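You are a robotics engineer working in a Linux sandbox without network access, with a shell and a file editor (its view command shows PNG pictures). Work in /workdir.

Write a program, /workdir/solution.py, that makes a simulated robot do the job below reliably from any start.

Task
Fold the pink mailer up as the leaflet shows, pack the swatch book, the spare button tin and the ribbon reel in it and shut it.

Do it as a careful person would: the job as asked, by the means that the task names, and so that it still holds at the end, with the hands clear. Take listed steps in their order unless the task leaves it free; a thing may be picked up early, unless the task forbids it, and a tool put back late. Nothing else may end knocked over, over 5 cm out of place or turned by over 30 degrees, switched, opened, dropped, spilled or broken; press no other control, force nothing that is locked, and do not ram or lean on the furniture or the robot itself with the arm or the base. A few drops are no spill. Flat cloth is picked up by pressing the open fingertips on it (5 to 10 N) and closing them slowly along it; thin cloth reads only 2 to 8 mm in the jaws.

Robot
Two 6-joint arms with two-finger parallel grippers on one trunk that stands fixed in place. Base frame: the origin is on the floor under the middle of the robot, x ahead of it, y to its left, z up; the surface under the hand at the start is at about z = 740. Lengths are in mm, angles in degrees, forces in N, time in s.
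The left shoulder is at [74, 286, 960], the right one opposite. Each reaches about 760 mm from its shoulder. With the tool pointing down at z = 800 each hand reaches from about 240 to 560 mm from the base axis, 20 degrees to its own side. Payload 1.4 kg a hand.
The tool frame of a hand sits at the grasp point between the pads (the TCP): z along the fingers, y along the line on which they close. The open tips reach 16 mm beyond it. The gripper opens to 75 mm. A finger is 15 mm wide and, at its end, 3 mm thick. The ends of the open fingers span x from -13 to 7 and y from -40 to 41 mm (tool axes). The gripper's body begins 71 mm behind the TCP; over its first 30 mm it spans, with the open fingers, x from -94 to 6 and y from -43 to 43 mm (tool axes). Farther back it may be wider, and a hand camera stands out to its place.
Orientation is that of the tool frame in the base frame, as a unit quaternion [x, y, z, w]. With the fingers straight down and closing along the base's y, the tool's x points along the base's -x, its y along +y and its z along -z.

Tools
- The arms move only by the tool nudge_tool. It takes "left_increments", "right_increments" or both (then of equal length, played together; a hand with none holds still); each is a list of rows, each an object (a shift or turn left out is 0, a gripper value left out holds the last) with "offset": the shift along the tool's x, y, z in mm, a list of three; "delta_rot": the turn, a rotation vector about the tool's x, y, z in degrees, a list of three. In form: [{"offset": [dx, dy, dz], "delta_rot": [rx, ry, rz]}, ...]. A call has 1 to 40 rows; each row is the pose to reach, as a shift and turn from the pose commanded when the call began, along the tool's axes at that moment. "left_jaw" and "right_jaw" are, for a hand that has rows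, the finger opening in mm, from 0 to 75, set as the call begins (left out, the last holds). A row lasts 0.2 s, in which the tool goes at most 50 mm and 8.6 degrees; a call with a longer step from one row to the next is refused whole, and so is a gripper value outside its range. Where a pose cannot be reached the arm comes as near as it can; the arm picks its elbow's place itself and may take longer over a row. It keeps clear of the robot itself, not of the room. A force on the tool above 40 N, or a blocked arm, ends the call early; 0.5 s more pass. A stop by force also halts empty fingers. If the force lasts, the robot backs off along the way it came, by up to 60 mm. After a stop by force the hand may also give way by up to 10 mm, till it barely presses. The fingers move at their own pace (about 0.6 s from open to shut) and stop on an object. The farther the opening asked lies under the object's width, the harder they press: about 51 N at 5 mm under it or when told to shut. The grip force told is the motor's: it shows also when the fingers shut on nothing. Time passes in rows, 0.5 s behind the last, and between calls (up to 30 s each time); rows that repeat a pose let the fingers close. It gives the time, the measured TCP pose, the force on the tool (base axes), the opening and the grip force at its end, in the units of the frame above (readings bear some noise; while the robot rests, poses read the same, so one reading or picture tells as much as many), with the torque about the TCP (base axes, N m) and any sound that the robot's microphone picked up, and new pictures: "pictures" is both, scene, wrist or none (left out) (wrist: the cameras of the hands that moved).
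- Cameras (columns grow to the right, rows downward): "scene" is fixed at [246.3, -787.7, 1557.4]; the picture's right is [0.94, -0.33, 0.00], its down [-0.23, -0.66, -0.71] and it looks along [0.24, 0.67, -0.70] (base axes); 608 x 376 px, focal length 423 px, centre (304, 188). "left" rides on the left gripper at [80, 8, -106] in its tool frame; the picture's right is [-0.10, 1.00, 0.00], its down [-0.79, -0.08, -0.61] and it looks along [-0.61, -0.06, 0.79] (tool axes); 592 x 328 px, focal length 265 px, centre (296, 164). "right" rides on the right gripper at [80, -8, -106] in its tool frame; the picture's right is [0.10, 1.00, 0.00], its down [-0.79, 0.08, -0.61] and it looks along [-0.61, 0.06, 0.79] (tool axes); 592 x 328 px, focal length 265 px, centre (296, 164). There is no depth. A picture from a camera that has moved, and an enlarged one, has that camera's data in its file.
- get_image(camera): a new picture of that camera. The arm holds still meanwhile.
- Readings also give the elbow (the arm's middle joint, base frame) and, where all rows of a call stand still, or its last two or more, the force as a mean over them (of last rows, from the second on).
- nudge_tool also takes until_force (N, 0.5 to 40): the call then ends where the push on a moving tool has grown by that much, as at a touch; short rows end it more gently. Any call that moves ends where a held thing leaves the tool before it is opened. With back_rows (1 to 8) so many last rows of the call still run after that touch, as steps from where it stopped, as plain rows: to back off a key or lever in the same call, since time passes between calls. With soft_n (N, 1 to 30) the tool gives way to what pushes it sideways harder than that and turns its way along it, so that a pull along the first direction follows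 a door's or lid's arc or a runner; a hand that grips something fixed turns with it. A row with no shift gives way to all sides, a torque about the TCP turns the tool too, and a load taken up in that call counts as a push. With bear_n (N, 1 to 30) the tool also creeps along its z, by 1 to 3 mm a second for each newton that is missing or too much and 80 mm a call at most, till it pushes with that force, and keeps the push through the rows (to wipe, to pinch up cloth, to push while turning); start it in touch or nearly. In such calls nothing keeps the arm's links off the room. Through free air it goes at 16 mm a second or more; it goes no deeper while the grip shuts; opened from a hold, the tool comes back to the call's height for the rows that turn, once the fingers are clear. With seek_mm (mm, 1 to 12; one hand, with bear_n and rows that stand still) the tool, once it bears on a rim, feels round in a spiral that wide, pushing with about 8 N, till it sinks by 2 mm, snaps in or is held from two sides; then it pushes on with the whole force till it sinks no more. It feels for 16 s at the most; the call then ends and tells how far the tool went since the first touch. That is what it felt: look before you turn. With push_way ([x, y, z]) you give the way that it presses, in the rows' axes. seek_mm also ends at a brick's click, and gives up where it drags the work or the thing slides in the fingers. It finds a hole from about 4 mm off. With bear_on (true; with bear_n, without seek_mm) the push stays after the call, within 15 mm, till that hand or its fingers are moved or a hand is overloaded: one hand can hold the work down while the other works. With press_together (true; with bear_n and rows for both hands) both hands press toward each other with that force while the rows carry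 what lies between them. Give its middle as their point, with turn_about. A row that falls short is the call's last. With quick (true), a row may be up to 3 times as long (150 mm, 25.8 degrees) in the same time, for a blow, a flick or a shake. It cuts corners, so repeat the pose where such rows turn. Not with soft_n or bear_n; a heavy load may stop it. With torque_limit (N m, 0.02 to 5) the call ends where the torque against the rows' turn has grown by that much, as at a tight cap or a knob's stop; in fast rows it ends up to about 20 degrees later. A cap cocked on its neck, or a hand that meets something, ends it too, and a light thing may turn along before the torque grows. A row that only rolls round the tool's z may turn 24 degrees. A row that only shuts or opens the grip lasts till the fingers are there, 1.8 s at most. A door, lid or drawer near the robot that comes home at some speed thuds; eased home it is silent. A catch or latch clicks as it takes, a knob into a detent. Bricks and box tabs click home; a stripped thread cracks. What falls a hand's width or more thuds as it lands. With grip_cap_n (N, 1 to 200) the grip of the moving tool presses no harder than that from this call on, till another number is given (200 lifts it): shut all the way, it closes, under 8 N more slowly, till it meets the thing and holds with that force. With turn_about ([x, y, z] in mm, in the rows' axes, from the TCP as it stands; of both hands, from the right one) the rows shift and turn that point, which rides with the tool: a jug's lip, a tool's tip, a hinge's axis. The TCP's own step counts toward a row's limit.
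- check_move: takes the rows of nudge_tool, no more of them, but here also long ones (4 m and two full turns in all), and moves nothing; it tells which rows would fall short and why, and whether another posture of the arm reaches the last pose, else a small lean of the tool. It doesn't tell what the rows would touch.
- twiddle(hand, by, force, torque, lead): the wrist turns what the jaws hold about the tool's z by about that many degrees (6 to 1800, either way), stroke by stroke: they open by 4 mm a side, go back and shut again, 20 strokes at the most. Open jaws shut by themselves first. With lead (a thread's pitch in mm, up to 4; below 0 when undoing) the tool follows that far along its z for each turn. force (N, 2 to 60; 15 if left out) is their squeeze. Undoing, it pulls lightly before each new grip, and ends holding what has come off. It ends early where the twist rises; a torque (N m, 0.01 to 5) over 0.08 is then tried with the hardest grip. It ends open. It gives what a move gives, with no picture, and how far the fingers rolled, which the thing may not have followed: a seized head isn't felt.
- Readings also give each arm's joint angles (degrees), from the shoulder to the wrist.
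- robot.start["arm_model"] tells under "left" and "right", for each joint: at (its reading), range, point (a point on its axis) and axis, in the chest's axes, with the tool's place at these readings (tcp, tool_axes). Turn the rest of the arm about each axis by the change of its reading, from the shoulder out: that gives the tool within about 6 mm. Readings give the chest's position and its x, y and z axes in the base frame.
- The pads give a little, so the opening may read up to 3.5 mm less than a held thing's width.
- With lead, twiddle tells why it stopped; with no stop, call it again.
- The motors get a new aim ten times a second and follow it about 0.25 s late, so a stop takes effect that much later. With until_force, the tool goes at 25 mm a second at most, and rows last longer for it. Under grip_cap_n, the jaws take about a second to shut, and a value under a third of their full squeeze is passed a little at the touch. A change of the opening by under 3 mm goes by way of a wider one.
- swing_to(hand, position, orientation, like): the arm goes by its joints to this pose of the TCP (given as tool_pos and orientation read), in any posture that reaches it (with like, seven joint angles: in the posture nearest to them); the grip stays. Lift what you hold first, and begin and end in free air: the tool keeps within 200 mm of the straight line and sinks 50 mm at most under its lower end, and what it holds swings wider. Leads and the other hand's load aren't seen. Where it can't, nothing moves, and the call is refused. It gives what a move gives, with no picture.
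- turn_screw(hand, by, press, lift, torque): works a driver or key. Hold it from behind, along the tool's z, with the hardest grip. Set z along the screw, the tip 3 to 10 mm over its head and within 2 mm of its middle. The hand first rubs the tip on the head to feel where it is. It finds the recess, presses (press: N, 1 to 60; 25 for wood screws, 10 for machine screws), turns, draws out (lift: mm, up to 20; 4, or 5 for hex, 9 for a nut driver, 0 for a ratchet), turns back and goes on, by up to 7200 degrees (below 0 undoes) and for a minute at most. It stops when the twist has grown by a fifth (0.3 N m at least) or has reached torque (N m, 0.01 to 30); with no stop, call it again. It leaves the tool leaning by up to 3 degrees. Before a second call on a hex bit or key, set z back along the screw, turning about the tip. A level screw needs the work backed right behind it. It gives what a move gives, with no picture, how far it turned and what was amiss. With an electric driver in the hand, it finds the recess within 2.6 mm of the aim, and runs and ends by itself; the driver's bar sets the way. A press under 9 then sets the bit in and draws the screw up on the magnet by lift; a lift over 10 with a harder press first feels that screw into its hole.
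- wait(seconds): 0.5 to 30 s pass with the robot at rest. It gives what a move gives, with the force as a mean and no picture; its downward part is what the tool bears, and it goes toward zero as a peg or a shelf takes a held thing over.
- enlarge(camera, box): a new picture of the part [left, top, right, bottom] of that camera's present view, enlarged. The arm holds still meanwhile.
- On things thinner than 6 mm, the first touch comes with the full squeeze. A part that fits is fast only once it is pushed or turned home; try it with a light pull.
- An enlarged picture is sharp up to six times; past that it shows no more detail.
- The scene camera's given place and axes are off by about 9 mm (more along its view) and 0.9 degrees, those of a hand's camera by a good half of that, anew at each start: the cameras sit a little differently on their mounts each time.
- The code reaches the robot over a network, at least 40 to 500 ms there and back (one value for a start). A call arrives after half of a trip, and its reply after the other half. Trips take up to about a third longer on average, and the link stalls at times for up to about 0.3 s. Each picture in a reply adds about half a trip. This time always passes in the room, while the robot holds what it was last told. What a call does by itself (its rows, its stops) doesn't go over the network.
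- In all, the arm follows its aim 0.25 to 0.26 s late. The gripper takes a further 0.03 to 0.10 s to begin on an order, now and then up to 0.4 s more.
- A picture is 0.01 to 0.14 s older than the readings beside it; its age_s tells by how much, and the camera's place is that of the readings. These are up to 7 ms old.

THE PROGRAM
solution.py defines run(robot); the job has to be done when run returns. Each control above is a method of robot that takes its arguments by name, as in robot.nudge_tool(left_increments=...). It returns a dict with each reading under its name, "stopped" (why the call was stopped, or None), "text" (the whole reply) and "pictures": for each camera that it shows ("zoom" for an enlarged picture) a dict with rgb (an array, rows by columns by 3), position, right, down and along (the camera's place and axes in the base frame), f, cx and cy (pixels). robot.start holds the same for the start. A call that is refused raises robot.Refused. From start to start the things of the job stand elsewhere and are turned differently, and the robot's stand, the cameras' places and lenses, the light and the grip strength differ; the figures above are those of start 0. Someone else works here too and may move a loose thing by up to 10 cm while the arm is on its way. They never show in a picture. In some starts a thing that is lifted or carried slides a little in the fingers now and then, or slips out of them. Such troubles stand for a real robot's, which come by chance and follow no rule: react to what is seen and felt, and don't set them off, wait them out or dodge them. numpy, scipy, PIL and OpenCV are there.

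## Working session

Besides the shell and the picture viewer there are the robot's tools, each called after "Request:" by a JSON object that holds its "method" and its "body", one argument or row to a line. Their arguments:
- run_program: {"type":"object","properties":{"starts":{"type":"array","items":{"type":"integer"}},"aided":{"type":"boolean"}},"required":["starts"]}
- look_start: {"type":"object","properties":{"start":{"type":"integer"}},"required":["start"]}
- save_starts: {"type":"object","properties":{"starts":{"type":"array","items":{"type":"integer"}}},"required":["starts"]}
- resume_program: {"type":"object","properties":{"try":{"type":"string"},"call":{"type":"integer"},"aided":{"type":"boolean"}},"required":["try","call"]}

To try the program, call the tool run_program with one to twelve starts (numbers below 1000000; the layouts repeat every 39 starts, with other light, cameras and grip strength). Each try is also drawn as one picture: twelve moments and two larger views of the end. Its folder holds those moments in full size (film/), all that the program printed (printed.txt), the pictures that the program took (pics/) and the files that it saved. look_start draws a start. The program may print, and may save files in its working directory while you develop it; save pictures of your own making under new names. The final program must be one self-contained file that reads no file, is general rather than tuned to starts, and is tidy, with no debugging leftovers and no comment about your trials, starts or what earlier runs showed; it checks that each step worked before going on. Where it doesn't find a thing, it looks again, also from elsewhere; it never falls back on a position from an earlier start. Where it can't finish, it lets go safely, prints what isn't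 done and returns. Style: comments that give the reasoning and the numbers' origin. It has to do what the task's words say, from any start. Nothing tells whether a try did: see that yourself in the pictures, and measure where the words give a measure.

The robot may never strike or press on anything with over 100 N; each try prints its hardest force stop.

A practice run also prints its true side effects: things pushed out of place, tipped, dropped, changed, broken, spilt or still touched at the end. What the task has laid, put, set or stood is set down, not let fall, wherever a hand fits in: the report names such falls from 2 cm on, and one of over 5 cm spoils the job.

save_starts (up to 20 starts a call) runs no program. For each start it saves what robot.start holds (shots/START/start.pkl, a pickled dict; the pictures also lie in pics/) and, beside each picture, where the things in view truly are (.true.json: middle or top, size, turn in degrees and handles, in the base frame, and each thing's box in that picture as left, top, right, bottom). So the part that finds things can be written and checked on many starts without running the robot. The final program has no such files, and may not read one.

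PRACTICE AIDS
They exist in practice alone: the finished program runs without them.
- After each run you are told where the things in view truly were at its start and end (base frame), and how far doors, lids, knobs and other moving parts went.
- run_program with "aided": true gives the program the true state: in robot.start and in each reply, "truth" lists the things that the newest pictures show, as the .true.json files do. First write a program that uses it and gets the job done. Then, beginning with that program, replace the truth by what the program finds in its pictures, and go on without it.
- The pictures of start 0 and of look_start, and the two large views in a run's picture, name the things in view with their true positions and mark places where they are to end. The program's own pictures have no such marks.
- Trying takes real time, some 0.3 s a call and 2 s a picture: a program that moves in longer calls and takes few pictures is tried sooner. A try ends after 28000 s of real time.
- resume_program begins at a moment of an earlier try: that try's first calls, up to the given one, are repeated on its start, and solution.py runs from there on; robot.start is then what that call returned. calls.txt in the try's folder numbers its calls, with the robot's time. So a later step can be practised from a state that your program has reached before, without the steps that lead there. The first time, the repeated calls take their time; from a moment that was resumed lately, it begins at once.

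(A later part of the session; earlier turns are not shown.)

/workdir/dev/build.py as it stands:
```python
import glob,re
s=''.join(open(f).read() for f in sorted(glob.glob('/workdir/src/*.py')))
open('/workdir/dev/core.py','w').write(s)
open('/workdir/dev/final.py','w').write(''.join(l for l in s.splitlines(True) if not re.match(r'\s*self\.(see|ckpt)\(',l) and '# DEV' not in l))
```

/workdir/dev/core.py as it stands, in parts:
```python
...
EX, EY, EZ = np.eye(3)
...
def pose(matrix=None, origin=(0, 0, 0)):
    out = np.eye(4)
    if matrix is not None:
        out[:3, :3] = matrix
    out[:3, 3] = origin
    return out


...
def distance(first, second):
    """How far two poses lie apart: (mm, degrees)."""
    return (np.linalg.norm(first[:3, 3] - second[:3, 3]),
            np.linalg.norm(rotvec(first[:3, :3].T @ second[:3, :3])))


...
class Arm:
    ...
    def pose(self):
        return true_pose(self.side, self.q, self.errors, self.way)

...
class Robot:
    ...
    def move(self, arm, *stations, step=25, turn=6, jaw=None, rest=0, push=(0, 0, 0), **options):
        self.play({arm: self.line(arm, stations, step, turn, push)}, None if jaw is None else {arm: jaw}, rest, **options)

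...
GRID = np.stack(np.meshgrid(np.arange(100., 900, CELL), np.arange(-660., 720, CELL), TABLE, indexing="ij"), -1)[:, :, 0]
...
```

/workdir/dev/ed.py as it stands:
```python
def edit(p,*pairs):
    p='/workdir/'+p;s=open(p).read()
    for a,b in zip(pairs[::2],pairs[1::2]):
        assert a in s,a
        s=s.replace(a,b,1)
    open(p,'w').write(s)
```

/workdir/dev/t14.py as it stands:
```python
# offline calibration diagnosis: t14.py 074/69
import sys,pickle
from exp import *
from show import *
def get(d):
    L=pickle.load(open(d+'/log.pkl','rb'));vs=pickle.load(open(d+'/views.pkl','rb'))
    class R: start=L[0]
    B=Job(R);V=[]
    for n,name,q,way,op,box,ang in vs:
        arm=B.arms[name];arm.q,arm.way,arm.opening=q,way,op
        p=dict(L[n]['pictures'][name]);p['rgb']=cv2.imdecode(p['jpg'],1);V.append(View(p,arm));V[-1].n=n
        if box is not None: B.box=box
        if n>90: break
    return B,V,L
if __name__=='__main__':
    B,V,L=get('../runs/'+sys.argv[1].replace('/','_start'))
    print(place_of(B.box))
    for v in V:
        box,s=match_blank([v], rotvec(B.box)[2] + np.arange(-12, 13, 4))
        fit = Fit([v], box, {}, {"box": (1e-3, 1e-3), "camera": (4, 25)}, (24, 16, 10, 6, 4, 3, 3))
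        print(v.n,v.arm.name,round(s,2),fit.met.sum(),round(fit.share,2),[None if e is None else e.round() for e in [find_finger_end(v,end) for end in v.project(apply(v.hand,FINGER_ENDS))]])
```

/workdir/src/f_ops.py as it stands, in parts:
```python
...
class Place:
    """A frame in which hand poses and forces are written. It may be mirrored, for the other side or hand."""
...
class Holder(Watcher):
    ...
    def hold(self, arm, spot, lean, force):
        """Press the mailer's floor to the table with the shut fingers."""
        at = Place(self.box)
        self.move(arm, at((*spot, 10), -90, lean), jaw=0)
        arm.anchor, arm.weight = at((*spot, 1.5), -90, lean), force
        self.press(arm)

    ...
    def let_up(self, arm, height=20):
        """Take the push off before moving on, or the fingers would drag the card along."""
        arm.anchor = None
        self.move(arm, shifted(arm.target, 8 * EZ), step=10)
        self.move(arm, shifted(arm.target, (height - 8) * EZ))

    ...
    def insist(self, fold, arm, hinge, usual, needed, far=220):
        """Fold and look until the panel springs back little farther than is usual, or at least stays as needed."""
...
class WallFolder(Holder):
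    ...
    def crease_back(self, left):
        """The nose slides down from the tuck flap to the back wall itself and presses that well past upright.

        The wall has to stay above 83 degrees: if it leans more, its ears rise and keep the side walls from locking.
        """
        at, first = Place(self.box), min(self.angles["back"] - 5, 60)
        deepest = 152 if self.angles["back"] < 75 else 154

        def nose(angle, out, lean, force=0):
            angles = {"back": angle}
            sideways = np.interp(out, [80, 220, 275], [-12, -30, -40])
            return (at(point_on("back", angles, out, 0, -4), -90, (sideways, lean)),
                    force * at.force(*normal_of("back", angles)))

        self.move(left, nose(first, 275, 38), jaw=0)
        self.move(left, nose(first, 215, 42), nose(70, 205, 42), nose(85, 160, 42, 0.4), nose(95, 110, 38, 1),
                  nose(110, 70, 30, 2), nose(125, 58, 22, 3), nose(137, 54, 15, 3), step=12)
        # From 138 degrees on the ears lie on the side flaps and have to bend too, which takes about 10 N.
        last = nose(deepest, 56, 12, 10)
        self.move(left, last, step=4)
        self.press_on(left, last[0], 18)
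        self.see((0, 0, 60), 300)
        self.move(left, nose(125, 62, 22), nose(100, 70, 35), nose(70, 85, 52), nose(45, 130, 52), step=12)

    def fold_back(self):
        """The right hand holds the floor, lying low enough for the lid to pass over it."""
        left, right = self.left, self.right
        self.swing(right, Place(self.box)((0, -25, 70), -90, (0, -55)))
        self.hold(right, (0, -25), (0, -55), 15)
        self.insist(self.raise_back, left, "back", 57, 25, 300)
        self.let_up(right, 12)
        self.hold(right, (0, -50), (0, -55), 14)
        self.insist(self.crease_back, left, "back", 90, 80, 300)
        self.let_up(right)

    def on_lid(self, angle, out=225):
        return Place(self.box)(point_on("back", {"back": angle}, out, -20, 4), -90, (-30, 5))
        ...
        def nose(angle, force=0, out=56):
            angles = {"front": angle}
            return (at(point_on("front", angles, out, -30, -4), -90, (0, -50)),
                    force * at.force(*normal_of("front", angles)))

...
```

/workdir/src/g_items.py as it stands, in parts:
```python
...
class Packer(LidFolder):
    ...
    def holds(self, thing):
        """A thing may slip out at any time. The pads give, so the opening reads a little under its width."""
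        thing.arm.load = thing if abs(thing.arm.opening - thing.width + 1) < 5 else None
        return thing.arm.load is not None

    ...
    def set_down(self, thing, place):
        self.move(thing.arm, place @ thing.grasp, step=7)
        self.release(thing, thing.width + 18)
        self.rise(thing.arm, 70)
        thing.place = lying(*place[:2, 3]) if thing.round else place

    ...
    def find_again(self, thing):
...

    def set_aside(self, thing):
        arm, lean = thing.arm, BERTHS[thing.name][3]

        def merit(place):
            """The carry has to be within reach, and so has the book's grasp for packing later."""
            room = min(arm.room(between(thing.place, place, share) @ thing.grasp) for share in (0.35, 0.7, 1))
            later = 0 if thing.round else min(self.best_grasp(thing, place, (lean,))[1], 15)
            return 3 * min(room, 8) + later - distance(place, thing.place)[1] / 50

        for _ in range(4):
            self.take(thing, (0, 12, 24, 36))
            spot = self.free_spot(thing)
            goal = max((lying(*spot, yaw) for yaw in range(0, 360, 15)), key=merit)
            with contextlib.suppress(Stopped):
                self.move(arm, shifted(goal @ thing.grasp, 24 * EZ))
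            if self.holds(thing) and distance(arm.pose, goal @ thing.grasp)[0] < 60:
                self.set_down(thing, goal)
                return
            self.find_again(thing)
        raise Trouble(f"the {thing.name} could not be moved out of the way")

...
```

```bash
cd /workdir; cat src/e3_things.py src/e4_look.py; sed -n 305,317p src/f_ops.py; cat dev/exp.py; cat dev/t18.py dev/t21.py
```

```text
# ---------------------------------------------------------------- finding the table and the three things

THICKNESS = 16                              # of all three things


def lying(x, y, yaw=0):
    return pose(rot([0, 0, yaw]), [x, y, TABLE])


def ramp(value, low, high):
    return np.clip((value - low) / (high - low), 0, 1).astype(np.float32)


def disc(radius):
    return cv2.getStructuringElement(cv2.MORPH_ELLIPSE, (2 * round(radius) + 1,) * 2)


def classify(view):
    """For each pixel how much it looks like wood, dark, red and pale, judged against the table's own colour."""
    if view.classes is None:
        zone = GRID[30:130, 45:285]
        usual = table_colour(view.sample(view.rgb, zone)[view.sample(view.evidence(), zone) < -0.9])
        red, green, blue = np.log((view.rgb + 8) / (usual + 8)).transpose(2, 0, 1)
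        # Against the wood, red - green and blue - green are 0.12 and 0.32 on the card, 0.6 and 0.4 on the reel,
        # -0.13 and 0.2 on the tin and on the book. Shadows leave both near 0.
        reddish, grey = ramp(red - green, 0.25, 0.42), ramp(blue - red, 0.1, 0.25)
        plain = ramp(pinkness(view.rgb), 0.06, 0.03)
        view.classes = {
            "wood": ramp(red - green, -0.07, -0.04) * ramp(np.abs(blue - green), 0.13, 0.08) * ramp(green, -0.9, -0.7),
            # Where they mirror the lamp, the black book turns white (blue - red 0.4) and the wood pale (up to 0.25).
            "dark": np.max([ramp(red, -1.1, -1.5), grey * ramp(red, -0.4, -0.7), plain * ramp(blue - red, 0.25, 0.33)],
                           axis=0) * (1 - reddish),
            "red": reddish,
            "pale": plain * ramp(blue - red, 0.15, 0.27) * ramp(green, -0.4, -0.15)}
    return view.classes


def from_above(views, kind, grid, table=None):
    """For each point of a level grid the share of the views in which it looks like this.

    Given the table's map, only what stands against the table counts: the floor beyond it is as dark as the book.
    """
    total, count = 0, 1e-6
    for view in views:
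        # A view from straight above counts most: it is the sharpest and has the least in the way.
        rays = unit(view.camera[:3, 3] - grid)
        weight = (view.sample(view.open, grid) > 0.99) * rays[..., 2] ** 3
        if table is not None:
            weight *= look_up(table, grid - rays * (grid[..., 2:] - TABLE) / rays[..., 2:]) > 0
        total += weight * view.sample(classify(view)[kind], grid)
        count += weight
    return (total / count).astype(np.float32)


def free_table(views, box):
    """For each cell of GRID how many mm it lies inside the table's free part (outside: below 0).

    The flat blank and anything as small as the three things count as free.
    """
    table = (cv2.blur(from_above(views, "wood", GRID), (3, 3)) > 0.45).astype(np.uint8)
    table = cv2.morphologyEx(table, cv2.MORPH_OPEN, disc(1)) | (panel_at(apply(inverse(box), GRID)) > 0)
    table = cv2.morphologyEx(np.pad(table, 12), cv2.MORPH_CLOSE, disc(11))[12:-12, 12:-12]
    table = cv2.morphologyEx(table, cv2.MORPH_OPEN, disc(5))
    labels = cv2.connectedComponents(table, connectivity=4)[1]
    table = (labels == np.bincount(labels[table > 0]).argmax()).astype(np.uint8)
    return CELL * (cv2.distanceTransform(table, cv2.DIST_L2, 5) - cv2.distanceTransform(1 - table, cv2.DIST_L2, 5))


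def look_up(table, points):
    """A map on GRID at these points."""
    cells = np.clip(np.round((points[..., :2] - GRID[0, 0, :2]) / CELL), 0, np.array(table.shape) - 1).astype(int)
    return table[cells[..., 0], cells[..., 1]]


class Thing:
    def __init__(self, name, colour, length, width, table):
        self.name, self.colour, self.length, self.width, self.table = name, colour, length, width, table
        self.round = length == width
        self.place = None                   # its frame on the table, x along its length
        self.arm = None                     # the arm on whose side it lies
        self.grasp = None                   # that hand's pose in its frame

    def gap(self, points, place=None):
        """How far these points lie outside its outline, seen from above; inside it is below 0."""
        local = np.abs(apply(inverse(self.place if place is None else place), points)[..., :2])
        if self.round:
            return np.linalg.norm(local, axis=-1) - self.width / 2
        beyond = local - [self.length / 2, self.width / 2]
        return np.linalg.norm(np.maximum(beyond, 0), axis=-1) + np.minimum(beyond.max(-1), 0)

    def match(self, views, grid, allowed, yaws, rim):
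        """Its best place on this grid and a score up to 1: its colour inside the outline, none in a rim round it."""
        cell = grid[1, 0, 0] - grid[0, 0, 0]
        # Where both its top and its foot fall on its colour is where it stands; the tin's side mirrors the table.
        # Closing fills in the lettering.
        levels = [from_above(views, self.colour, grid + height * EZ, self.table)
                  for height in ((THICKNESS,) if self.colour == "pale" else (0, THICKNESS))]
        colour = np.min([cv2.morphologyEx(level, cv2.MORPH_CLOSE, disc(14 / cell)) for level in levels], axis=0)
        size = int((math.hypot(self.length, self.width) / 2 + rim) / cell) + 1
        patch = np.stack(np.mgrid[-size:size + 1, -size:size + 1, :1], -1)[:, :, 0] * cell
        best = -2, None
        for yaw in (0,) if self.round else yaws:
            gap = self.gap(patch, lying(0, 0, yaw))
            inside = ramp(gap, cell / 2, -cell / 2)
            around = ramp(gap, rim + cell / 2, rim - cell / 2) - inside
            scores = np.where(allowed, cv2.filter2D(colour, -1, inside / inside.sum() - around / around.sum()), -1)
            _, score, _, (column, row) = cv2.minMaxLoc(scores)
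            if score > best[0]:
                near = (scores > score - 0.02) & (np.linalg.norm(grid - grid[row, column], axis=-1) < 10)
                best = score, lying(*grid[near].mean(0)[:2], yaw)
        return best[1], best[0]

    def search(self, views):
        return self.match(views, GRID, (self.table > 15) & (GRID[..., 0] < 700), range(0, 180, 10), 20)

    def refine(self, views, near, reach=25):
        span = np.arange(-reach - 65., reach + 66)
        grid = np.stack(np.meshgrid(span + near[0, 3], span + near[1, 3], near[2, 3], indexing="ij"), -1)[:, :, 0]
        return self.match(views, grid, np.linalg.norm(grid - near[:3, 3], axis=-1) < reach,
                          rotvec(near)[2] + np.arange(-16, 17, 2), 8)


def make_things(table):
    return [Thing("swatch book", "dark", 85, 52, table), Thing("ribbon reel", "red", 48, 48, table),
            Thing("spare button tin", "pale", 46, 46, table)]


# ---------------------------------------------------------------- looking at the mailer while it is folded

def rim_at(box, angles):
    frames = placed_panels(box, angles)[RIM_PANEL - 1]
    return np.einsum("nij,nj->ni", frames[:, :3, :3], RIM) + frames[:, :3, 3]


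def scan_hinge(views, fit, angles, hinge):
    """The angle at which most of the outline of what the hinge carries falls on a step in light or colour."""
    turns = np.arange(-45 if "ear" in hinge else -15, min(angles.get(hinge, 0) + 25, 110), 1.5)
    scores, index = 0, CARRIED[hinge]
    normals = placed_panels(fit.box, angles)[:, :3, 2]
    index = np.flatnonzero(index & ((RIM_NEXT == 0) | ((normals[RIM_PANEL - 1] * normals[RIM_NEXT - 1]).sum(1) < 0.7)))
    for view, camera in zip(views, fit.cameras):
        view = copy.copy(view)
        view.camera, eye, rgb = camera, camera[:3, 3], cv2.GaussianBlur(view.rgb, (0, 0), 0.8)
        shades = np.dstack([np.log(rgb[..., 1] + 10) / 0.15, pinkness(rgb) / 0.05, rgb[..., 0] * view.open])
        score = []
        for turn in turns:
            frames = placed_panels(fit.box, {**angles, hinge: turn})
            points, across, pixel, _ = rim_seen(view, frames, index)
            line = view.sample(shades, points[:, None] + (pixel * across)[:, None] * np.arange(-4, 4.1)[:, None])
            shows = (card_depth(frames, eye, points) > 0.998) & (line[:, :2, 2].min(1) > 70)
            facing = np.abs((frames[RIM_PANEL[index] - 1, :3, 2] * unit(points - eye)).sum(1))
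            shows = shows * np.minimum(facing / 0.35, 1)
            step = np.abs(line[:, 5:-1, :2] - line[:, 2:-4, :2]).max((1, 2))
            score.append((shows * (np.minimum(step, 1) * (line[:, 0, 1] > 0.8) - 0.55)).sum())
        scores = scores + np.array(score)
    return turns[scores.argmax()]


class Watcher(Looker):
    def lookout(self, arm, target, far):
        """A pose on the hand's own side of the mailer from which the camera sees this point."""
        spot = np.array([320, arm.side * min(arm.side * self.box[1, 3] + far, arm.wall - 190), TABLE + 230])
        x, y, z = target - spot
        # The fingers hide much of what lies more than 33 degrees off their line; the picture begins at 6 degrees.
        lean = math.degrees(math.atan2(math.hypot(x, y), -z)) - 18
        hands = [hand_pose(spot, np.clip(math.degrees(math.atan2(y, x)), -most, most), -lean * unit([x, y]) - [back, 0])
                 for most in (64, 48, 32) for back in (0, 7, 14, 21)]
        return max(hands, key=lambda hand: min(arm.room(hand), 12))

    def look_at(self, arm, hinges, far):
        """A picture of the mailer and an enlarged one of these panels."""
        moving = np.any([CARRIED[name] for name in hinges] or [RIM_PANEL == 1], axis=0)
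        target = (rim_at(self.box, self.angles)[moving].mean(0) + self.box[:3, 3] + 30 * EZ) / 2
        self.move(arm, self.lookout(arm, target, far), step=32, turn=7, jaw=75, rest=2)
        view = self.picture(arm)
        size = np.array(view.rgb.shape[1::-1])
        corner = np.clip(view.project(target) - size / 4, 0, size / 2)
        reply = self.call("enlarge", camera=arm.name, box=np.r_[corner, corner + size / 2].astype(int).tolist())
        return view, View(reply["pictures"]["zoom"], arm)

    def slack(self, name):
        """By how many degrees a hinge may have strayed since it was last seen."""
        if name[-1] in self.locked and "wing" not in name:
            return 0.2
        return 8 if name in self.angles or "ear" in name else 2

    def read_mailer(self, views, hinges, box):
        """Fit the mailer's place, try the back wall and these hinges at all angles, and fit again."""
        loose = {"box": (8, 2.5), "camera": (0.15, 0.7), **{name: self.slack(name) for name in HINGES}}
        angles = dict(self.angles)
        for reaches in ((16, 10, 6, 4), (8, 5, 3)):
            fit = Fit(views, box, angles, loose, reaches)
            box = fit.box
            for name in ["back"] * ("back" not in hinges and not self.locked) + list(hinges):
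                angles[name] = scan_hinge(views, fit, angles, name)
        return Fit(views, box, angles, {**loose, **{name: 2 for name in hinges}}, (4, 3, 3))

    def look(self, arm, *hinges, far=220):
        """Learn anew where the mailer lies and how these hinges stand."""
        for farther in (0, -50, 50):
            views = self.look_at(arm, hinges, far + farther)
            fit = self.read_mailer(views, hinges, self.box)
            if fit.share < 0.55:            # it may have been pushed farther than the search for its edges reaches
                fit = max((self.read_mailer(views, hinges, self.box @ pose(rot([0, 0, yaw]), (x, y, 0)))
                           for x in (0, -30, 30) for y in (0, -30, 30) for yaw in (0, -12, 12)),
                          key=lambda fit: fit.met.sum() * fit.share)
            if fit.met.sum() > 200 and fit.share > 0.45:
                self.box = fit.box
                self.angles.update({name: fit.angles[name] for name in ("back", *hinges)})
                return fit  # DEV
                return
        raise Trouble("the mailer cannot be made out in the pictures")
        # Creasing the back wall has bent this ear outward by up to 30 degrees, so the nose starts behind that.
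        self.move(arm, at((190, 40, 90), -22, (46, -15)), at((170, 99, 24), -22, (46, -17)), jaw=0)
        self.move(arm, at((132, 99, 20), -22, (46, -17)), at((124, 86, 20), -22, (46, -15)), step=12)
        self.move(arm, nose(0, 1), *(nose(angle, 2.5) for angle in (20, 40, 60, 80, 95)), step=7)
        self.move(arm, nose(70), nose(45), at((175, 40, 50), -22, (46, -20)), at((200, 0, 70), 35, (46, -20)), step=14)
        self.move(arm, at((175, 45, 50), 90, (46, -22)), shove(25, 0, 48), step=14)
        self.move(arm, shove(50), shove(70, 1), *(shove(angle, 2.2) for angle in (90, 110, 130, 150)), shove(175, 2.5),
                  step=7)
        self.see((90, 0, 30), 150)
        self.move(arm, *(shove(angle) for angle in (150, 120, 90, 60)), at((165, 10, 60), 90, (40, -10)), step=12)

    def fold_front_ear(self, arm):
        """Creasing the front wall has bent this ear outward by up to 40 degrees, so the nose starts behind that."""
from core import *
import core,harness,pickle,os
from harness import say
def _gs(v): return {**v.__dict__,'classes':None,'rgb':v.rgb.astype('u1'),'open':v.open.astype('u1')}
def _ss(v,d): v.classes=None;v.__dict__.update(d);v.rgb=v.rgb.astype('f4');v.open=v.open.astype('f4')
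View.__getstate__=_gs;View.__setstate__=_ss
Top=[c for c in vars(core).values() if isinstance(c,type) and issubclass(c,Robot)][-1]
class DB(Top):
    """dev robot: logs every move"""
    def play(s,rows,jaws=None,rest=0,**o):
        try: return Robot.play(s,rows,jaws,rest,**o)
        finally:
            r=s.robot.log[s.robot.n]
            for a in set(rows)|set(jaws or {}):
                s.robot.stops.append((s.robot.n,a.side,a.goal.copy(),a.aim.copy(),a.q.copy(),a.way.copy(),a.push.copy(),a.opening))
                Mi=inverse(s.box) if getattr(s,"box",None) is not None else np.eye(4)
                f=lambda v,n=0:','.join(f'{x:.{n}f}' for x in v)
                say(f"[{s.robot.n}] {a.name[0]} {f(apply(Mi,a.tip))} off {f(Mi[:3,:3]@(a.tip-apply(a.target,[0,0,TIP])))} F {f(Mi[:3,:3]@a.force(),1)} o{a.opening:.0f}",(r['stopped'] or '')[:60],*[v for k,v in r.items() if k=='heard'])
    def W(s,tip,yaw=0,lean=(0,0),finger=(0,0)):
        """hand pose in the mailer frame (yaw 0: camera to the front)"""
        return s.M@hand_pose(tip,yaw+90,lean,finger)
    def F(s,*f): return s.M[:3,:3]@np.array(f,float)
    def see(s,p=(0,0,30),w=230,*cams):
        c=s.scene;d=apply(s.box,p)-c['position'];z=d@c['along']
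        u=c['cx']+c['f']*(d@c['right'])/z;v=c['cy']+c['f']*(d@c['down'])/z;k=w*c['f']/z
        s.call('enlarge',camera='scene',box=[int(x) for x in(max(0,u-k),max(0,v-k*.62),min(608,u+k),min(376,v+k*.62))]);n0=s.robot.n
        for cam in cams: s.call('get_image',camera=cam)
        T=s.robot.truth
        m=T['']
        A={k.replace('right ','R').replace('left ','L').replace(' wall','').replace('wall ','').replace(' ear','E').replace('lid ','').replace(' flap',''):round(v['now']) for k,v in T.items() if 'now' in v and v['n']>=n0};old=getattr(s,'oldA',{});s.oldA={**old,**A}
        say(f'   SEE {n0}: box',*[int(x) for x in m['centre']],m['yaw'],m['tilt'],*[f'{k}={v}' for k,v in A.items() if abs(v-old.get(k,0))>0])
    def zoom(s,arm,p,w=50):
        u=apply(inverse(camera_mount(arm.side,arm.errors)),p);u=u[:2]/u[2]*264.8+[296,164]
        return s.call('enlarge',camera=arm.name,box=[int(u[0]-w),int(u[1]-w*.55),int(u[0]+w),int(u[1]+w*.55)])
    def peek(s,arm,p,w=60):
        s.zoom(arm,apply(inverse(arm.pose),apply(s.box,p)),w)
    def trueA(s):
        import re
        A={}
        for k,v in s.robot.truth.items():
            if 'now' in v:
                e={'right':' R','left ':' L'}.get(k[:5],'');k=re.sub('right |left | wall$| flap|wall ','',k).replace('lid wing','wing');A[k+e]=(v['now'],v['n'])
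        return A
    def look(s,arm,*h,far=220):
        n0=s.robot.n;prior=s.box,dict(s.angles);F=None
        try: F=Top.look(s,arm,*h,far=far)
        finally:
            b=s.box;s.see((0,20,40),260);A=s.trueA();T=s.trueM();s.box=b
            s.robot.looks.append(dict(n=n0,arm=arm.name,hinges=h,views=pickle.dumps(s._V),prior=prior,box=T,angles=A,locked=set(s.locked),other=s.other(arm).pose,tilt=s.robot.truth['']['tilt']));del s._V
            say('   LOOK',arm.name,place_of(T),'prior off',apply(inverse(T),prior[0][:3,3])[:2],'err',apply(inverse(T),b[:3,3])[:2],rotvec(inverse(T)@b)[2].round(1),F and f'met {F.met.sum()} {F.share:.2f}',{k:(round(s.angles[k]),round(A[k][0]) if A[k][1]>n0 else None) for k in h})
    def look_at(s,*a):
        s._V=Top.look_at(s,*a);return s._V
    def calibrate(s):
        v=Top.calibrate(s);s.gauge();say('misfit',len(s.misfit),np.sqrt((s.misfit**2).mean()).round(2));return v
    def work(s,after=None,until=None):
        names='start A back front C tray packed flaps shut'.split();st=list(zip(names,[f for _,f in s.steps()]))
        for n,f in st[names.index(after)+1 if after else 0:]:
            f();s.ckpt(n);s.done=n
            if n==until: break
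    def trueM(s):
        T=s.robot.truth;n=T['']['n']
        LOC={'right outer wall':(93.2,0),'left outer wall':(-93.2,0),'front wall':(0,-56.5),'back wall':(0,56.5)}
        a=[0j];b=[complex(*T['']['centre'][:2])];ys=[]
        for k,v in LOC.items():
            if k in T and T[k]['n']==n: a.append(complex(*v));b.append(complex(*T[k]['pivot'][:2]))
        a=np.array(a);b=np.array(b);r=np.vdot(a-a.mean(),b-b.mean())+1e4*np.exp(1j*np.radians(T['']['yaw']));r/=abs(r);c=b.mean()-r*a.mean()
        s.M=getattr(s,'G',np.eye(4))@box_pose(c.real,c.imag,np.degrees(np.angle(r)));s.box=s.M;return s.M
    def gauge(s):
        est=s.box;s.G=np.eye(4);s.G=est@inverse(s.trueM());s.box=est
        say('gauge',s.box[:2,3]-s.M[:2,3],rotvec(s.G)[2].round(2))
    def cmp(s,tag=''):
        b=s.box;T=s.trueM();s.box=b;say(f'   {tag} box',place_of(b),'err',apply(inverse(T),b[:3,3])[:2],rotvec(inverse(T)@b)[2].round(1))
    def find_flat(s):
        Top.find_flat(s);s.cmp()
    def picture(s,arm):
        v=Top.picture(s,arm);s.robot.views.append((s.robot.n,v.arm.name,v.q,v.way,v.arm.opening,s.box,dict(s.angles)));return v
    def take(s,t,l):
        say('   take',t.name,place_of(t.place));Top.take(s,t,l);g=t.grasp;v=s.robot.truth[t.name]
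        say('   took',place_of(t.place),'true',place_of(s.G@lying(*v['centre'][:2],v['yaw'])),'lean',round(np.degrees(np.arccos(-g[2,2]))));return g
    def find_again(s,t): say('   AGAIN',t.name);Top.find_again(s,t)
    def ckpt(s,name):
        r=s.robot;s.robot=None;pickle.dump((r.n,s,r.truth),open(f'ck_{name}.pkl','wb'));s.robot=r;open(f't_{name}','w').write(str([v['time_s'] for v in r.log.values() if 'time_s' in v][-1]));say('CKPT',name,r.n)
def load(run,name,start='*'):
    import glob
    return pickle.load(open(sorted(glob.glob(f'/workdir/runs/{run:03d}_start{start}/ck_{name}.pkl'))[-1],'rb'))
def begin(robot,ck=None):
    if ck is None:
        B=DB(harness.Proxy(robot));B.box=None;B.scene={k:v for k,v in robot.start['pictures']['scene'].items() if k!='rgb'};return B
    import glob
    n,B,tr=pickle.load(open(sorted(glob.glob(f'/workdir/runs/{ck[0]:03d}_start{ck[2] if len(ck)>2 else "*"}/ck_{ck[1]}.pkl'))[-1],'rb'));B.robot=harness.Proxy(robot,n);B.robot.truth=tr;B.left=B.arms['left'];B.right=B.arms['right']
    B.angles=getattr(B,'angles',{});B.locked=getattr(B,'locked',{e for e in 'RL' if B.angles.get('top '+e,0)>70})
    for a in B.arms.values(): a.load=None;a.gains=getattr(a,'gains',np.ones(3))
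    B.clicks=0;B.shutting=getattr(B,'shutting',(360,-40,-50))
    for t in getattr(B,'things',[]): t.table=B.table
    return B

def main(go,ck):
    def run(robot):
        nonlocal ck
        if isinstance(ck,list):
            import glob
            q=robot.start['left_tool_pos'],robot.start['time_s']
            ck=min((abs(float(open(f'{d}/t_{n}').read())+.4-q[1]),(r,n,d.split('start')[-1])) for r,n in ck for d in glob.glob(f'/workdir/runs/{r:03d}_*') if os.path.exists(f'{d}/t_{n}'))[1];say('resumed',ck)
        B=begin(robot,ck);B.box=getattr(B,"box",getattr(B,"M",None))
        try: go(B)
        except Trouble as e: say('TROUBLE',e);print('TROUBLE',e);B.box is None or B.see((0,20,40),300,'left','right');B.let_go()
        finally: print('reached',getattr(B,'done',None));B.robot.save()
    return run
from t15 import *
ims=[]
for s in sys.argv[1:]:
    B,V,L,tr=prep('../runs/'+s.replace('/','_start'))
    w=[(v.sample(v.open,GRID)>.99)*unit(v.camera[:3,3]-GRID)[...,2]**3 for v in V]
    im=(sum(a[...,None]*v.sample(v.rgb,GRID) for a,v in zip(w,V))/(sum(w)[...,None]+1e-6)).astype('u1')
    T=B.table;wood=from_above(V,'wood',GRID)
    im=np.hstack([im,np.dstack([wood*255]*3).astype('u1')]);e=np.hstack([(T>0)&(T<5)]*2);im[e]=(0,255,0)
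    im=np.ascontiguousarray(im[::-1,::-1]);cv2.putText(im,s+f' {B.left.wall:.0f} {B.right.wall:.0f}',(5,14),0,.5,(255,255,0));ims.append(im)
    ims.append(cv2.resize(cv2.imdecode(L[0]['pictures']['scene']['jpg'],1) if L[0]['pictures']['scene'].get('rgb') is None else L[0]['pictures']['scene']['rgb'],(im.shape[1],426)))
cv2.imwrite('a.png',np.vstack(ims)[...,::-1])
# cache calibrated views of stored runs
from t15 import *
import os
def two(d):
    try: B,V,L,tr=prep(d)
    except Exception as e: return d+str(e)
    B.robot=None
    for k in ('pic','survey','tour','sight_all','park'): delattr(B,k)
    pickle.dump((B,V,tr),open(f'/tmp/cal_{d[8:]}.pkl','wb'))
    out=d[8:]+f' {B.cs} x{B.extra} wall {B.left.wall:.0f} {B.right.wall:.0f}'
    for t in make_things(B.table):
        P=apply(B.G,tr[t.name]['centre']);p,s=t.search(V);out+=f' | {s:.2f} {np.hypot(*(p[:2,3]-P[:2])):.0f}'
    return out
if __name__=='__main__':
    with mp.Pool(2) as p: print('\n'.join(p.map(two,sorted(sum([glob.glob('../runs/'+a) for a in sys.argv[1:]],[])),1)))
```

```bash
cd /workdir/dev; python3 build.py; cat t15.py; time python3 t18.py 077/83 077/82
```

```text
# offline prepare(): calibration, table, things, from the stored pictures
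from t14 import *
import glob,multiprocessing as mp,time
def prep(d):
    L=pickle.load(open(d+'/log.pkl','rb'));vs=pickle.load(open(d+'/views.pkl','rb'))[:36]
    class R: start=L[0]
    B=Job(R);it=iter(vs);B.park=lambda a:None;B.extra=0
    def pic(n,name,q,way,op,*_):
        arm=B.arms[name];arm.q,arm.way,arm.opening=q,way,op
        p=dict(L[n]['pictures'][name]);p['rgb']=cv2.imdecode(p['jpg'],1);v=View(p,arm);v.n=n;return v
    B.pic=pic
    B.survey=lambda arm:[pic(*next(it)) for _ in range(6)]
    def tour(arm,count,seed=0):
        if seed or count<12: B.extra+=1;return []
        return [pic(*next(it)) for _ in range(count)]
    B.tour=tour;sa=B.sight_all;B.cs=[]
    def sight_all(v,s): c=sa(v,s);B.cs.append(tuple(c.values()));return c
    B.sight_all=sight_all
    V=B.calibrate();tr={}
    for n in range(0,76):
        for x in L.get(n,{}).get('truth') or []: tr.setdefault(x['name'],x)
    m=tr['pink mailer'];B.G=B.box@inverse(box_pose(*m['centre'][:2],m['yaw']));B.plan_places(V)
    return B,V,L,tr
def one(d):
    out=d[8:]
    try: B,V,L,tr=prep(d)
    except Trouble as e: return out+str(e)
    out+=f' {B.cs[:-1 if B.extra else None]} x{B.extra} rms {np.sqrt((B.misfit**2).mean()):.2f} wall {B.left.wall:.0f} {B.right.wall:.0f}'
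    for t in make_things(B.table):
        P=apply(B.G,tr[t.name]['centre']);p,s=t.search(V);out+=f' | {s:.2f} {np.hypot(*(p[:2,3]-P[:2])):.0f}'
    return out
if __name__=='__main__':
    with mp.Pool(2) as p: print('\n'.join(p.map(one,sorted(sum([glob.glob('../runs/'+a) for a in sys.argv[1:]],[])),1)))
real	0m21.083s
user	0m22.819s
sys	0m0.316s
```

View /workdir/dev/a.png

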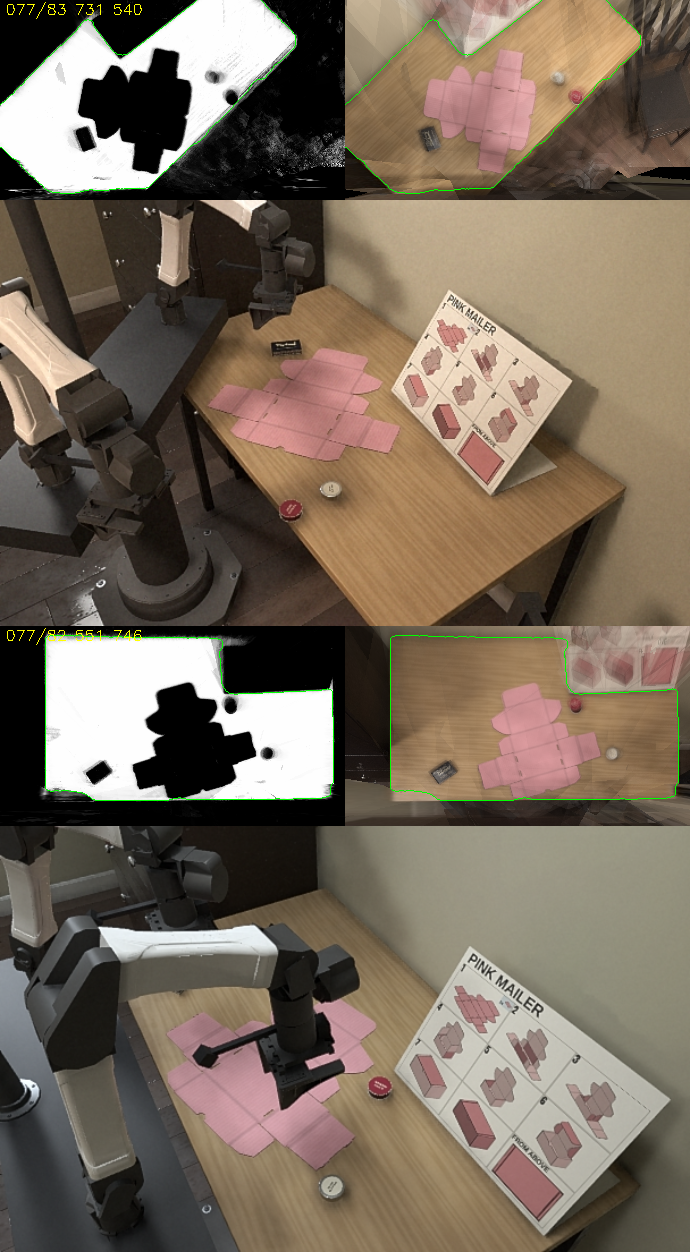

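```bash
cd /workdir; cp -r src bak/src_0940; cat > /tmp/e1.py <<'EOF'
import sys; sys.path.insert(0,'/workdir/dev')
from ed import edit
edit('src/f_ops.py',
'''        self.move(left, nose(first, 275, 38), jaw=0)
''','''        self.hold(right, (0, -55), (0, -55), 14)
        self.move(left, nose(first, 275, 38), jaw=0)
''',
'''        at, first = Place(self.box), min(self.angles["back"] - 5, 60)
''','''        at, right, first = Place(self.box), self.right, min(self.angles["back"] - 5, 60)
''',
'''nose(70, 85, 52), nose(45, 130, 52), step=12)
''','''nose(70, 85, 52), nose(45, 130, 52), step=12)
        # The tuck flap's end comes down on the right wrist and may wedge there, so that hand draws back too.
        self.let_up(right, 12)
        self.move(right, at((0, -95, 20), -90, (0, -55)), step=12)
''',
'''        self.hold(right, (0, -50), (0, -55), 14)
        self.insist(self.crease_back, left, "back", 90, 80, 300)
        self.let_up(right)
''','''        self.insist(self.crease_back, left, "back", 90, 80, 300)
        if right.anchor is not None:
            self.let_up(right)
''')
edit('src/g_items.py',
'''    def set_aside(self, thing):
''','''    def feels_table(self, thing, place):
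        """A wooden floor can pass for the table in the pictures. In free air, 10 N let the hand sink by over 13 mm."""
        arm, hand = thing.arm, place @ thing.grasp
        self.move(arm, hand, (hand, -10 * EZ), step=7)
        if arm.pose[2, 3] > hand[2, 3] - 9:
            return True
        gap = np.linalg.norm(GRID - place[:3, 3], axis=-1) - distance(place, thing.place)[0] / 2
        np.minimum(self.table, gap, out=self.table)
        return False

    def set_aside(self, thing):
''',
'''            if self.holds(thing) and distance(arm.pose, goal @ thing.grasp)[0] < 60:
                self.set_down(thing, goal)
                return
            self.find_again(thing)
''','''                if self.holds(thing) and self.feels_table(thing, goal):
                    self.set_down(thing, goal)
                    return
            self.holds(thing)
            self.find_again(thing)
''')
EOF
python3 /tmp/e1.py; python3 dev/build.py; grep -n -B6 -A1 AGAIN runs/077_start82/log.txt | cut -c1-150; for s in 81 83 87; do grep -n -B4 AGAIN runs/077_start$s/log.txt | cut -c1-150; done; grep -n 'take\|took' runs/077_start82/log.txt; cat dev/t2.py | head -40
```

```text
387-[437] r 30,29,56 off -0,0,-2 F 0.1,-0.5,1.6 o56 
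388-[438] r 187,-39,124 off -3,1,2 F 0.3,0.2,-1.3 o56 
389-   SEE 439: box 380 -11 741 -90.0 0
390-[440] r 397,-44,187 off -3,1,-1 F 0.3,-0.2,-0.5 o56 
391-   take spare button tin [ 320. -440.    0.]
392-[441] r 431,-62,74 off -2,-0,0 F 0.2,0.4,-1.3 o75 
393:   AGAIN spare button tin
394-[443] r 431,-62,74 off -2,-0,0 F 0.2,0.4,-1.3 o75 
--
401-[454] r 476,-112,27 off -2,-1,-0 F -0.0,0.0,0.5 o75 
402-[456] r 480,-111,3 off -3,-0,0 F 0.4,0.0,-0.5 o66 
403-[457] r 480,-111,3 off -3,-0,-0 F 0.4,0.0,-0.1 o44 
404-[458] r 481,-109,26 off -1,1,-1 F 0.3,-0.0,-0.1 o44 
405-   took [ 263.8 -482.2    0. ] true [ 266.1 -486.2  -39.5] lean 16
406-[462] r 211,-22,28 off 1,-2,-0 F 0.2,0.2,0.0 o0 
407:   AGAIN spare button tin
408-[463] r 211,-21,28 off 2,-1,0 F 0.2,0.1,0.1 o0 
--
414-[472] r 219,-55,227 off -1,1,-2 F 0.3,-0.2,1.0 o75 
415-   SEE 475: box 380 -11 741 -90.0 0
416-   LOOK right [385.4  -0.8 -89.3] prior off [-0.  -8.1] err [ 1.5 -0.5] -0.0 met 591 0.63 {}
417-   take spare button tin [ 299. -372.    0.]
418-[476] r 359,-96,73 off -1,-1,-0 F 0.1,0.2,0.3 o75 
419-[478] r 365,-93,26 off -2,-2,-2 F -0.1,-0.0,2.0 o75 
420:   AGAIN spare button tin
421-[480] r 365,-93,26 off -2,-2,-2 F -0.1,-0.0,2.0 o75 
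--
423-[482] r 366,-90,127 off -0,1,-1 F 0.0,-0.1,0.7 o75 
424-[483] r 369,-19,218 off 1,-0,-1 F 0.1,0.2,0.3 o75 
425-[485] r 217,-17,218 off -0,0,-1 F 0.1,0.1,-0.2 o75 
426-[487] r 227,-49,209 off -1,-1,0 F -0.1,0.1,-0.2 o75 
427-[489] r 357,-96,72 off -3,-1,-2 F 0.2,0.0,1.5 o75 
428-[491] r 363,-93,26 off -3,-3,-1 F 0.1,-0.1,1.3 o75 
429:   AGAIN spare button tin
430-[493] r 363,-94,26 off -3,-3,-2 F 0.0,-0.1,2.2 o75 
69-[102] r 127,-307,188 off 1,-1,-1 F 0.1,0.2,0.9 o66 
70-   take spare button tin [ 516.5 -276.     0. ]
71-[103] r 232,-109,74 off -0,-1,2 F 0.0,-0.1,-0.6 o75 
72-[105] r 235,-107,26 off -0,-1,1 F -0.2,-0.3,0.3 o75 
73:   AGAIN spare button tin
349-   SEE 402: box 395 31 741 -92.0 0 back=86 lid=-1
350-[403] l -367,-58,188 off 2,1,-0 F -0.2,-0.1,0.1 o60 
351-   take ribbon reel [ 320. -440.    0.]
352-[404] r 453,-69,74 off -0,-1,-1 F -0.4,-0.2,2.0 o75 
353:   AGAIN ribbon reel
44-gauge [-12.5  -4.6] -0.08
45-misfit 39 0.71
46-   take ribbon reel [ 315.2 -320.     0. ]
47-[79] r 316,98,71 off 2,-2,-1 F -0.2,0.1,0.8 o75 
48:   AGAIN ribbon reel
46:   take spare button tin [ 383.5 -353.5    0. ]
52:   took [ 384.7 -355.3    0. ] true [ 388.8 -356.    28.5] lean 0
58:   take swatch book [313.1 326.1 124. ]
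64:   took [312.6 326.1 124. ] true [312.4 326.3 -56.5] lean 0
70:   take ribbon reel [ 576.5 -206.6    0. ]
76:   took [ 581.6 -205.4    0. ] true [ 572.5 -207.3  116.5] lean 12
359:   take swatch book [308. 472. 165.]
365:   took [309.5 469.5 165. ] true [305.1 471.2 -14.5] lean 20
375:   take ribbon reel [ 320. -524.    0.]
381:   took [ 320.9 -527.     0. ] true [ 321.4 -526.7  117.5] lean 32
391:   take spare button tin [ 320. -440.    0.]
405:   took [ 263.8 -482.2    0. ] true [ 266.1 -486.2  -39.5] lean 16
417:   take spare button tin [ 299. -372.    0.]
441:   took [ 300.1 -372.9    0. ] true [ 302.  -375.9  -33.5] lean 16
from dry import *
import sys,os
SH=float(os.environ.get('SH',0))
D=Dry(box_pose(*map(float,sys.argv[1:4])));D.left.wall=float(sys.argv[4]);D.right.wall=555
D.first=np.array(eval(os.environ['F']));y=D.first[1]+float(os.environ.get('D',86));D.detour=[(405, y - 20, -25), (384, y, -45), (372, y - 5, -65), (374, y - 86, -82), (378+abs(SH)/3, SH, -90)];D.locked=set();D.shutting=(360+abs(SH)/3,-40+SH,-50)
for a in D.arms.values():
    g=D.survey(a);D.picture=lambda a:None;list(g);del D.picture;D.watch(a)
D.fold_back();D.fold_front();D.bring_round()
if len(sys.argv)>5:
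    D.fold_sides()
    D.table=np.full(GRID.shape[:2],99.);D.things=make_things(D.table)
    for t,p in zip(D.things,[(320,D.left.wall-78,135),(310,-440,0),(312,-360,0)]):
        t.place=lying(*p);t.arm=D.left if p[1]>0 else D.right
    def take(t,l):
        g,m=D.best_grasp(t,t.place,l);print(t.name,m);t.grasp=g;D.swing(t.arm,above(t.place@g,70));D.move(t.arm,shifted(t.place@g,24*EZ),jaw=t.width)
    D.take=take;D.holds=lambda t:setattr(t.arm,'load',t) or True;D.card=True
    D.pack_all()
    for t in D.things[:2]:
        a=t.arm;D.move(a,D.side(a)((190,-40,120),0,(0,-16)))
        try: D.lies_inside(t)
        except StopIteration: pass
        D.move(a,D.side(a)((190,-40,135),0,(0,-16)));D.park(a)
    D.card=False
    D.fold_flaps();D.shut()
```

```bash
cd /workdir; sed -n 391,445p runs/077_start82/log.txt | cut -c1-140; cd dev; cat pk.py; python3 pk.py 0.6 3 77/82:476-480 77/82:489-493
```

```text
   take spare button tin [ 320. -440.    0.]
[441] r 431,-62,74 off -2,-0,0 F 0.2,0.4,-1.3 o75 
   AGAIN spare button tin
[443] r 431,-62,74 off -2,-0,0 F 0.2,0.4,-1.3 o75 
[444] r 431,-62,74 off -2,-1,0 F 0.2,0.4,-1.3 o75 
[445] r 431,-62,129 off -1,-0,-0 F 0.0,0.1,-0.5 o75 
[446] r 369,-6,217 off 0,-1,-2 F 0.0,-0.1,0.9 o75 
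[448] r 219,-5,219 off 0,1,0 F 0.2,-0.0,-0.8 o75 
[450] r 229,-36,209 off -1,-1,0 F -0.2,0.1,-0.2 o75 
[452] r 469,-115,73 off -2,-1,-1 F 0.0,0.1,0.6 o75 
[454] r 476,-112,27 off -2,-1,-0 F -0.0,0.0,0.5 o75 
[456] r 480,-111,3 off -3,-0,0 F 0.4,0.0,-0.5 o66 
[457] r 480,-111,3 off -3,-0,-0 F 0.4,0.0,-0.1 o44 
[458] r 481,-109,26 off -1,1,-1 F 0.3,-0.0,-0.1 o44 
   took [ 263.8 -482.2    0. ] true [ 266.1 -486.2  -39.5] lean 16
[462] r 211,-22,28 off 1,-2,-0 F 0.2,0.2,0.0 o0 
   AGAIN spare button tin
[463] r 211,-21,28 off 2,-1,0 F 0.2,0.1,0.1 o0 
[464] r 210,-22,28 off 0,-2,-0 F 0.2,0.1,0.2 o75 
[465] r 210,-21,128 off -0,-0,-0 F 0.3,-0.0,0.3 o75 
[466] r 368,-4,218 off -1,1,-1 F 0.1,-0.0,0.3 o75 
[468] r 221,-6,220 off 2,0,2 F -0.1,0.0,-0.6 o75 
[470] r 228,-37,208 off -1,-1,-1 F -0.0,0.1,0.4 o75 
[472] r 219,-55,227 off -1,1,-2 F 0.3,-0.2,1.0 o75 
   SEE 475: box 380 -11 741 -90.0 0
   LOOK right [385.4  -0.8 -89.3] prior off [-0.  -8.1] err [ 1.5 -0.5] -0.0 met 591 0.63 {}
   take spare button tin [ 299. -372.    0.]
[476] r 359,-96,73 off -1,-1,-0 F 0.1,0.2,0.3 o75 
[478] r 365,-93,26 off -2,-2,-2 F -0.1,-0.0,2.0 o75 
   AGAIN spare button tin
[480] r 365,-93,26 off -2,-2,-2 F -0.1,-0.0,2.0 o75 
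[481] r 365,-93,25 off -2,-2,-2 F -0.0,0.1,2.0 o75 
[482] r 366,-90,127 off -0,1,-1 F 0.0,-0.1,0.7 o75 
[483] r 369,-19,218 off 1,-0,-1 F 0.1,0.2,0.3 o75 
[485] r 217,-17,218 off -0,0,-1 F 0.1,0.1,-0.2 o75 
[487] r 227,-49,209 off -1,-1,0 F -0.1,0.1,-0.2 o75 
[489] r 357,-96,72 off -3,-1,-2 F 0.2,0.0,1.5 o75 
[491] r 363,-93,26 off -3,-3,-1 F 0.1,-0.1,1.3 o75 
   AGAIN spare button tin
[493] r 363,-94,26 off -3,-3,-2 F 0.0,-0.1,2.2 o75 
[494] r 363,-94,26 off -3,-3,-2 F 0.0,-0.1,2.2 o75 
[495] r 366,-89,129 off -1,1,0 F 0.1,-0.1,-0.5 o75 
[496] r 368,-19,218 off 0,-0,-0 F 0.2,0.0,0.2 o75 
[498] r 218,-16,218 off 1,1,-0 F 0.0,0.0,0.1 o75 
[500] r 226,-48,208 off -1,-0,-0 F -0.1,-0.1,0.4 o75 
[502] r 360,-95,71 off -1,-1,-2 F -0.1,0.2,1.6 o75 
[504] r 367,-93,27 off 0,-2,-0 F -0.2,0.2,0.3 o75 
[506] r 368,-91,2 off -2,-2,-1 F 0.3,0.2,0.3 o66 
[507] r 368,-90,3 off -2,-1,-1 F 0.4,0.1,0.5 o44 
[508] r 368,-89,26 off -1,-0,-1 F 0.2,-0.1,0.8 o44 
   took [ 300.1 -372.9    0. ] true [ 302.  -375.9  -33.5] lean 16
[509] r 212,-20,26 off 2,-0,-2 F -0.1,-0.2,1.4 o44 
[510] r 30,-8,101 off 0,0,0 F -0.0,0.4,-0.4 o44 
[511] r 31,-25,20 off 1,0,2 F -0.1,0.3,-0.9 o44 
[512] r 29,-24,12 off -1,-7,6 F -0.3,1.4,-4.2 o44 
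# pk.py out-scale cols run/start:idx[:cam] ... -> dev/a.png
import sys,pickle,cv2
from show import *
a=sys.argv[1:];sc=float(a[0]);cols=int(a[1]);ims=[];names=[]
for x in a[2:]:
    r,i,*c=x.split(':');L=pickle.load(open(rundir(r)+'/log.pkl','rb'));c=c[0] if c else ''
    for i in range(int(i.split('-')[0]),int(i.split('-')[-1])+1):
        for k,p in (L.get(i,{}).get('pictures') or {}).items():
            if k.startswith(c): ims.append(Image.fromarray(p['rgb'] if p['rgb'] is not None else cv2.imdecode(p['jpg'],1)));names.append(f'{r} {i} {k}')
grid(ims,names,'/workdir/dev/a.png',cols,sc);print(len(names))
4
```

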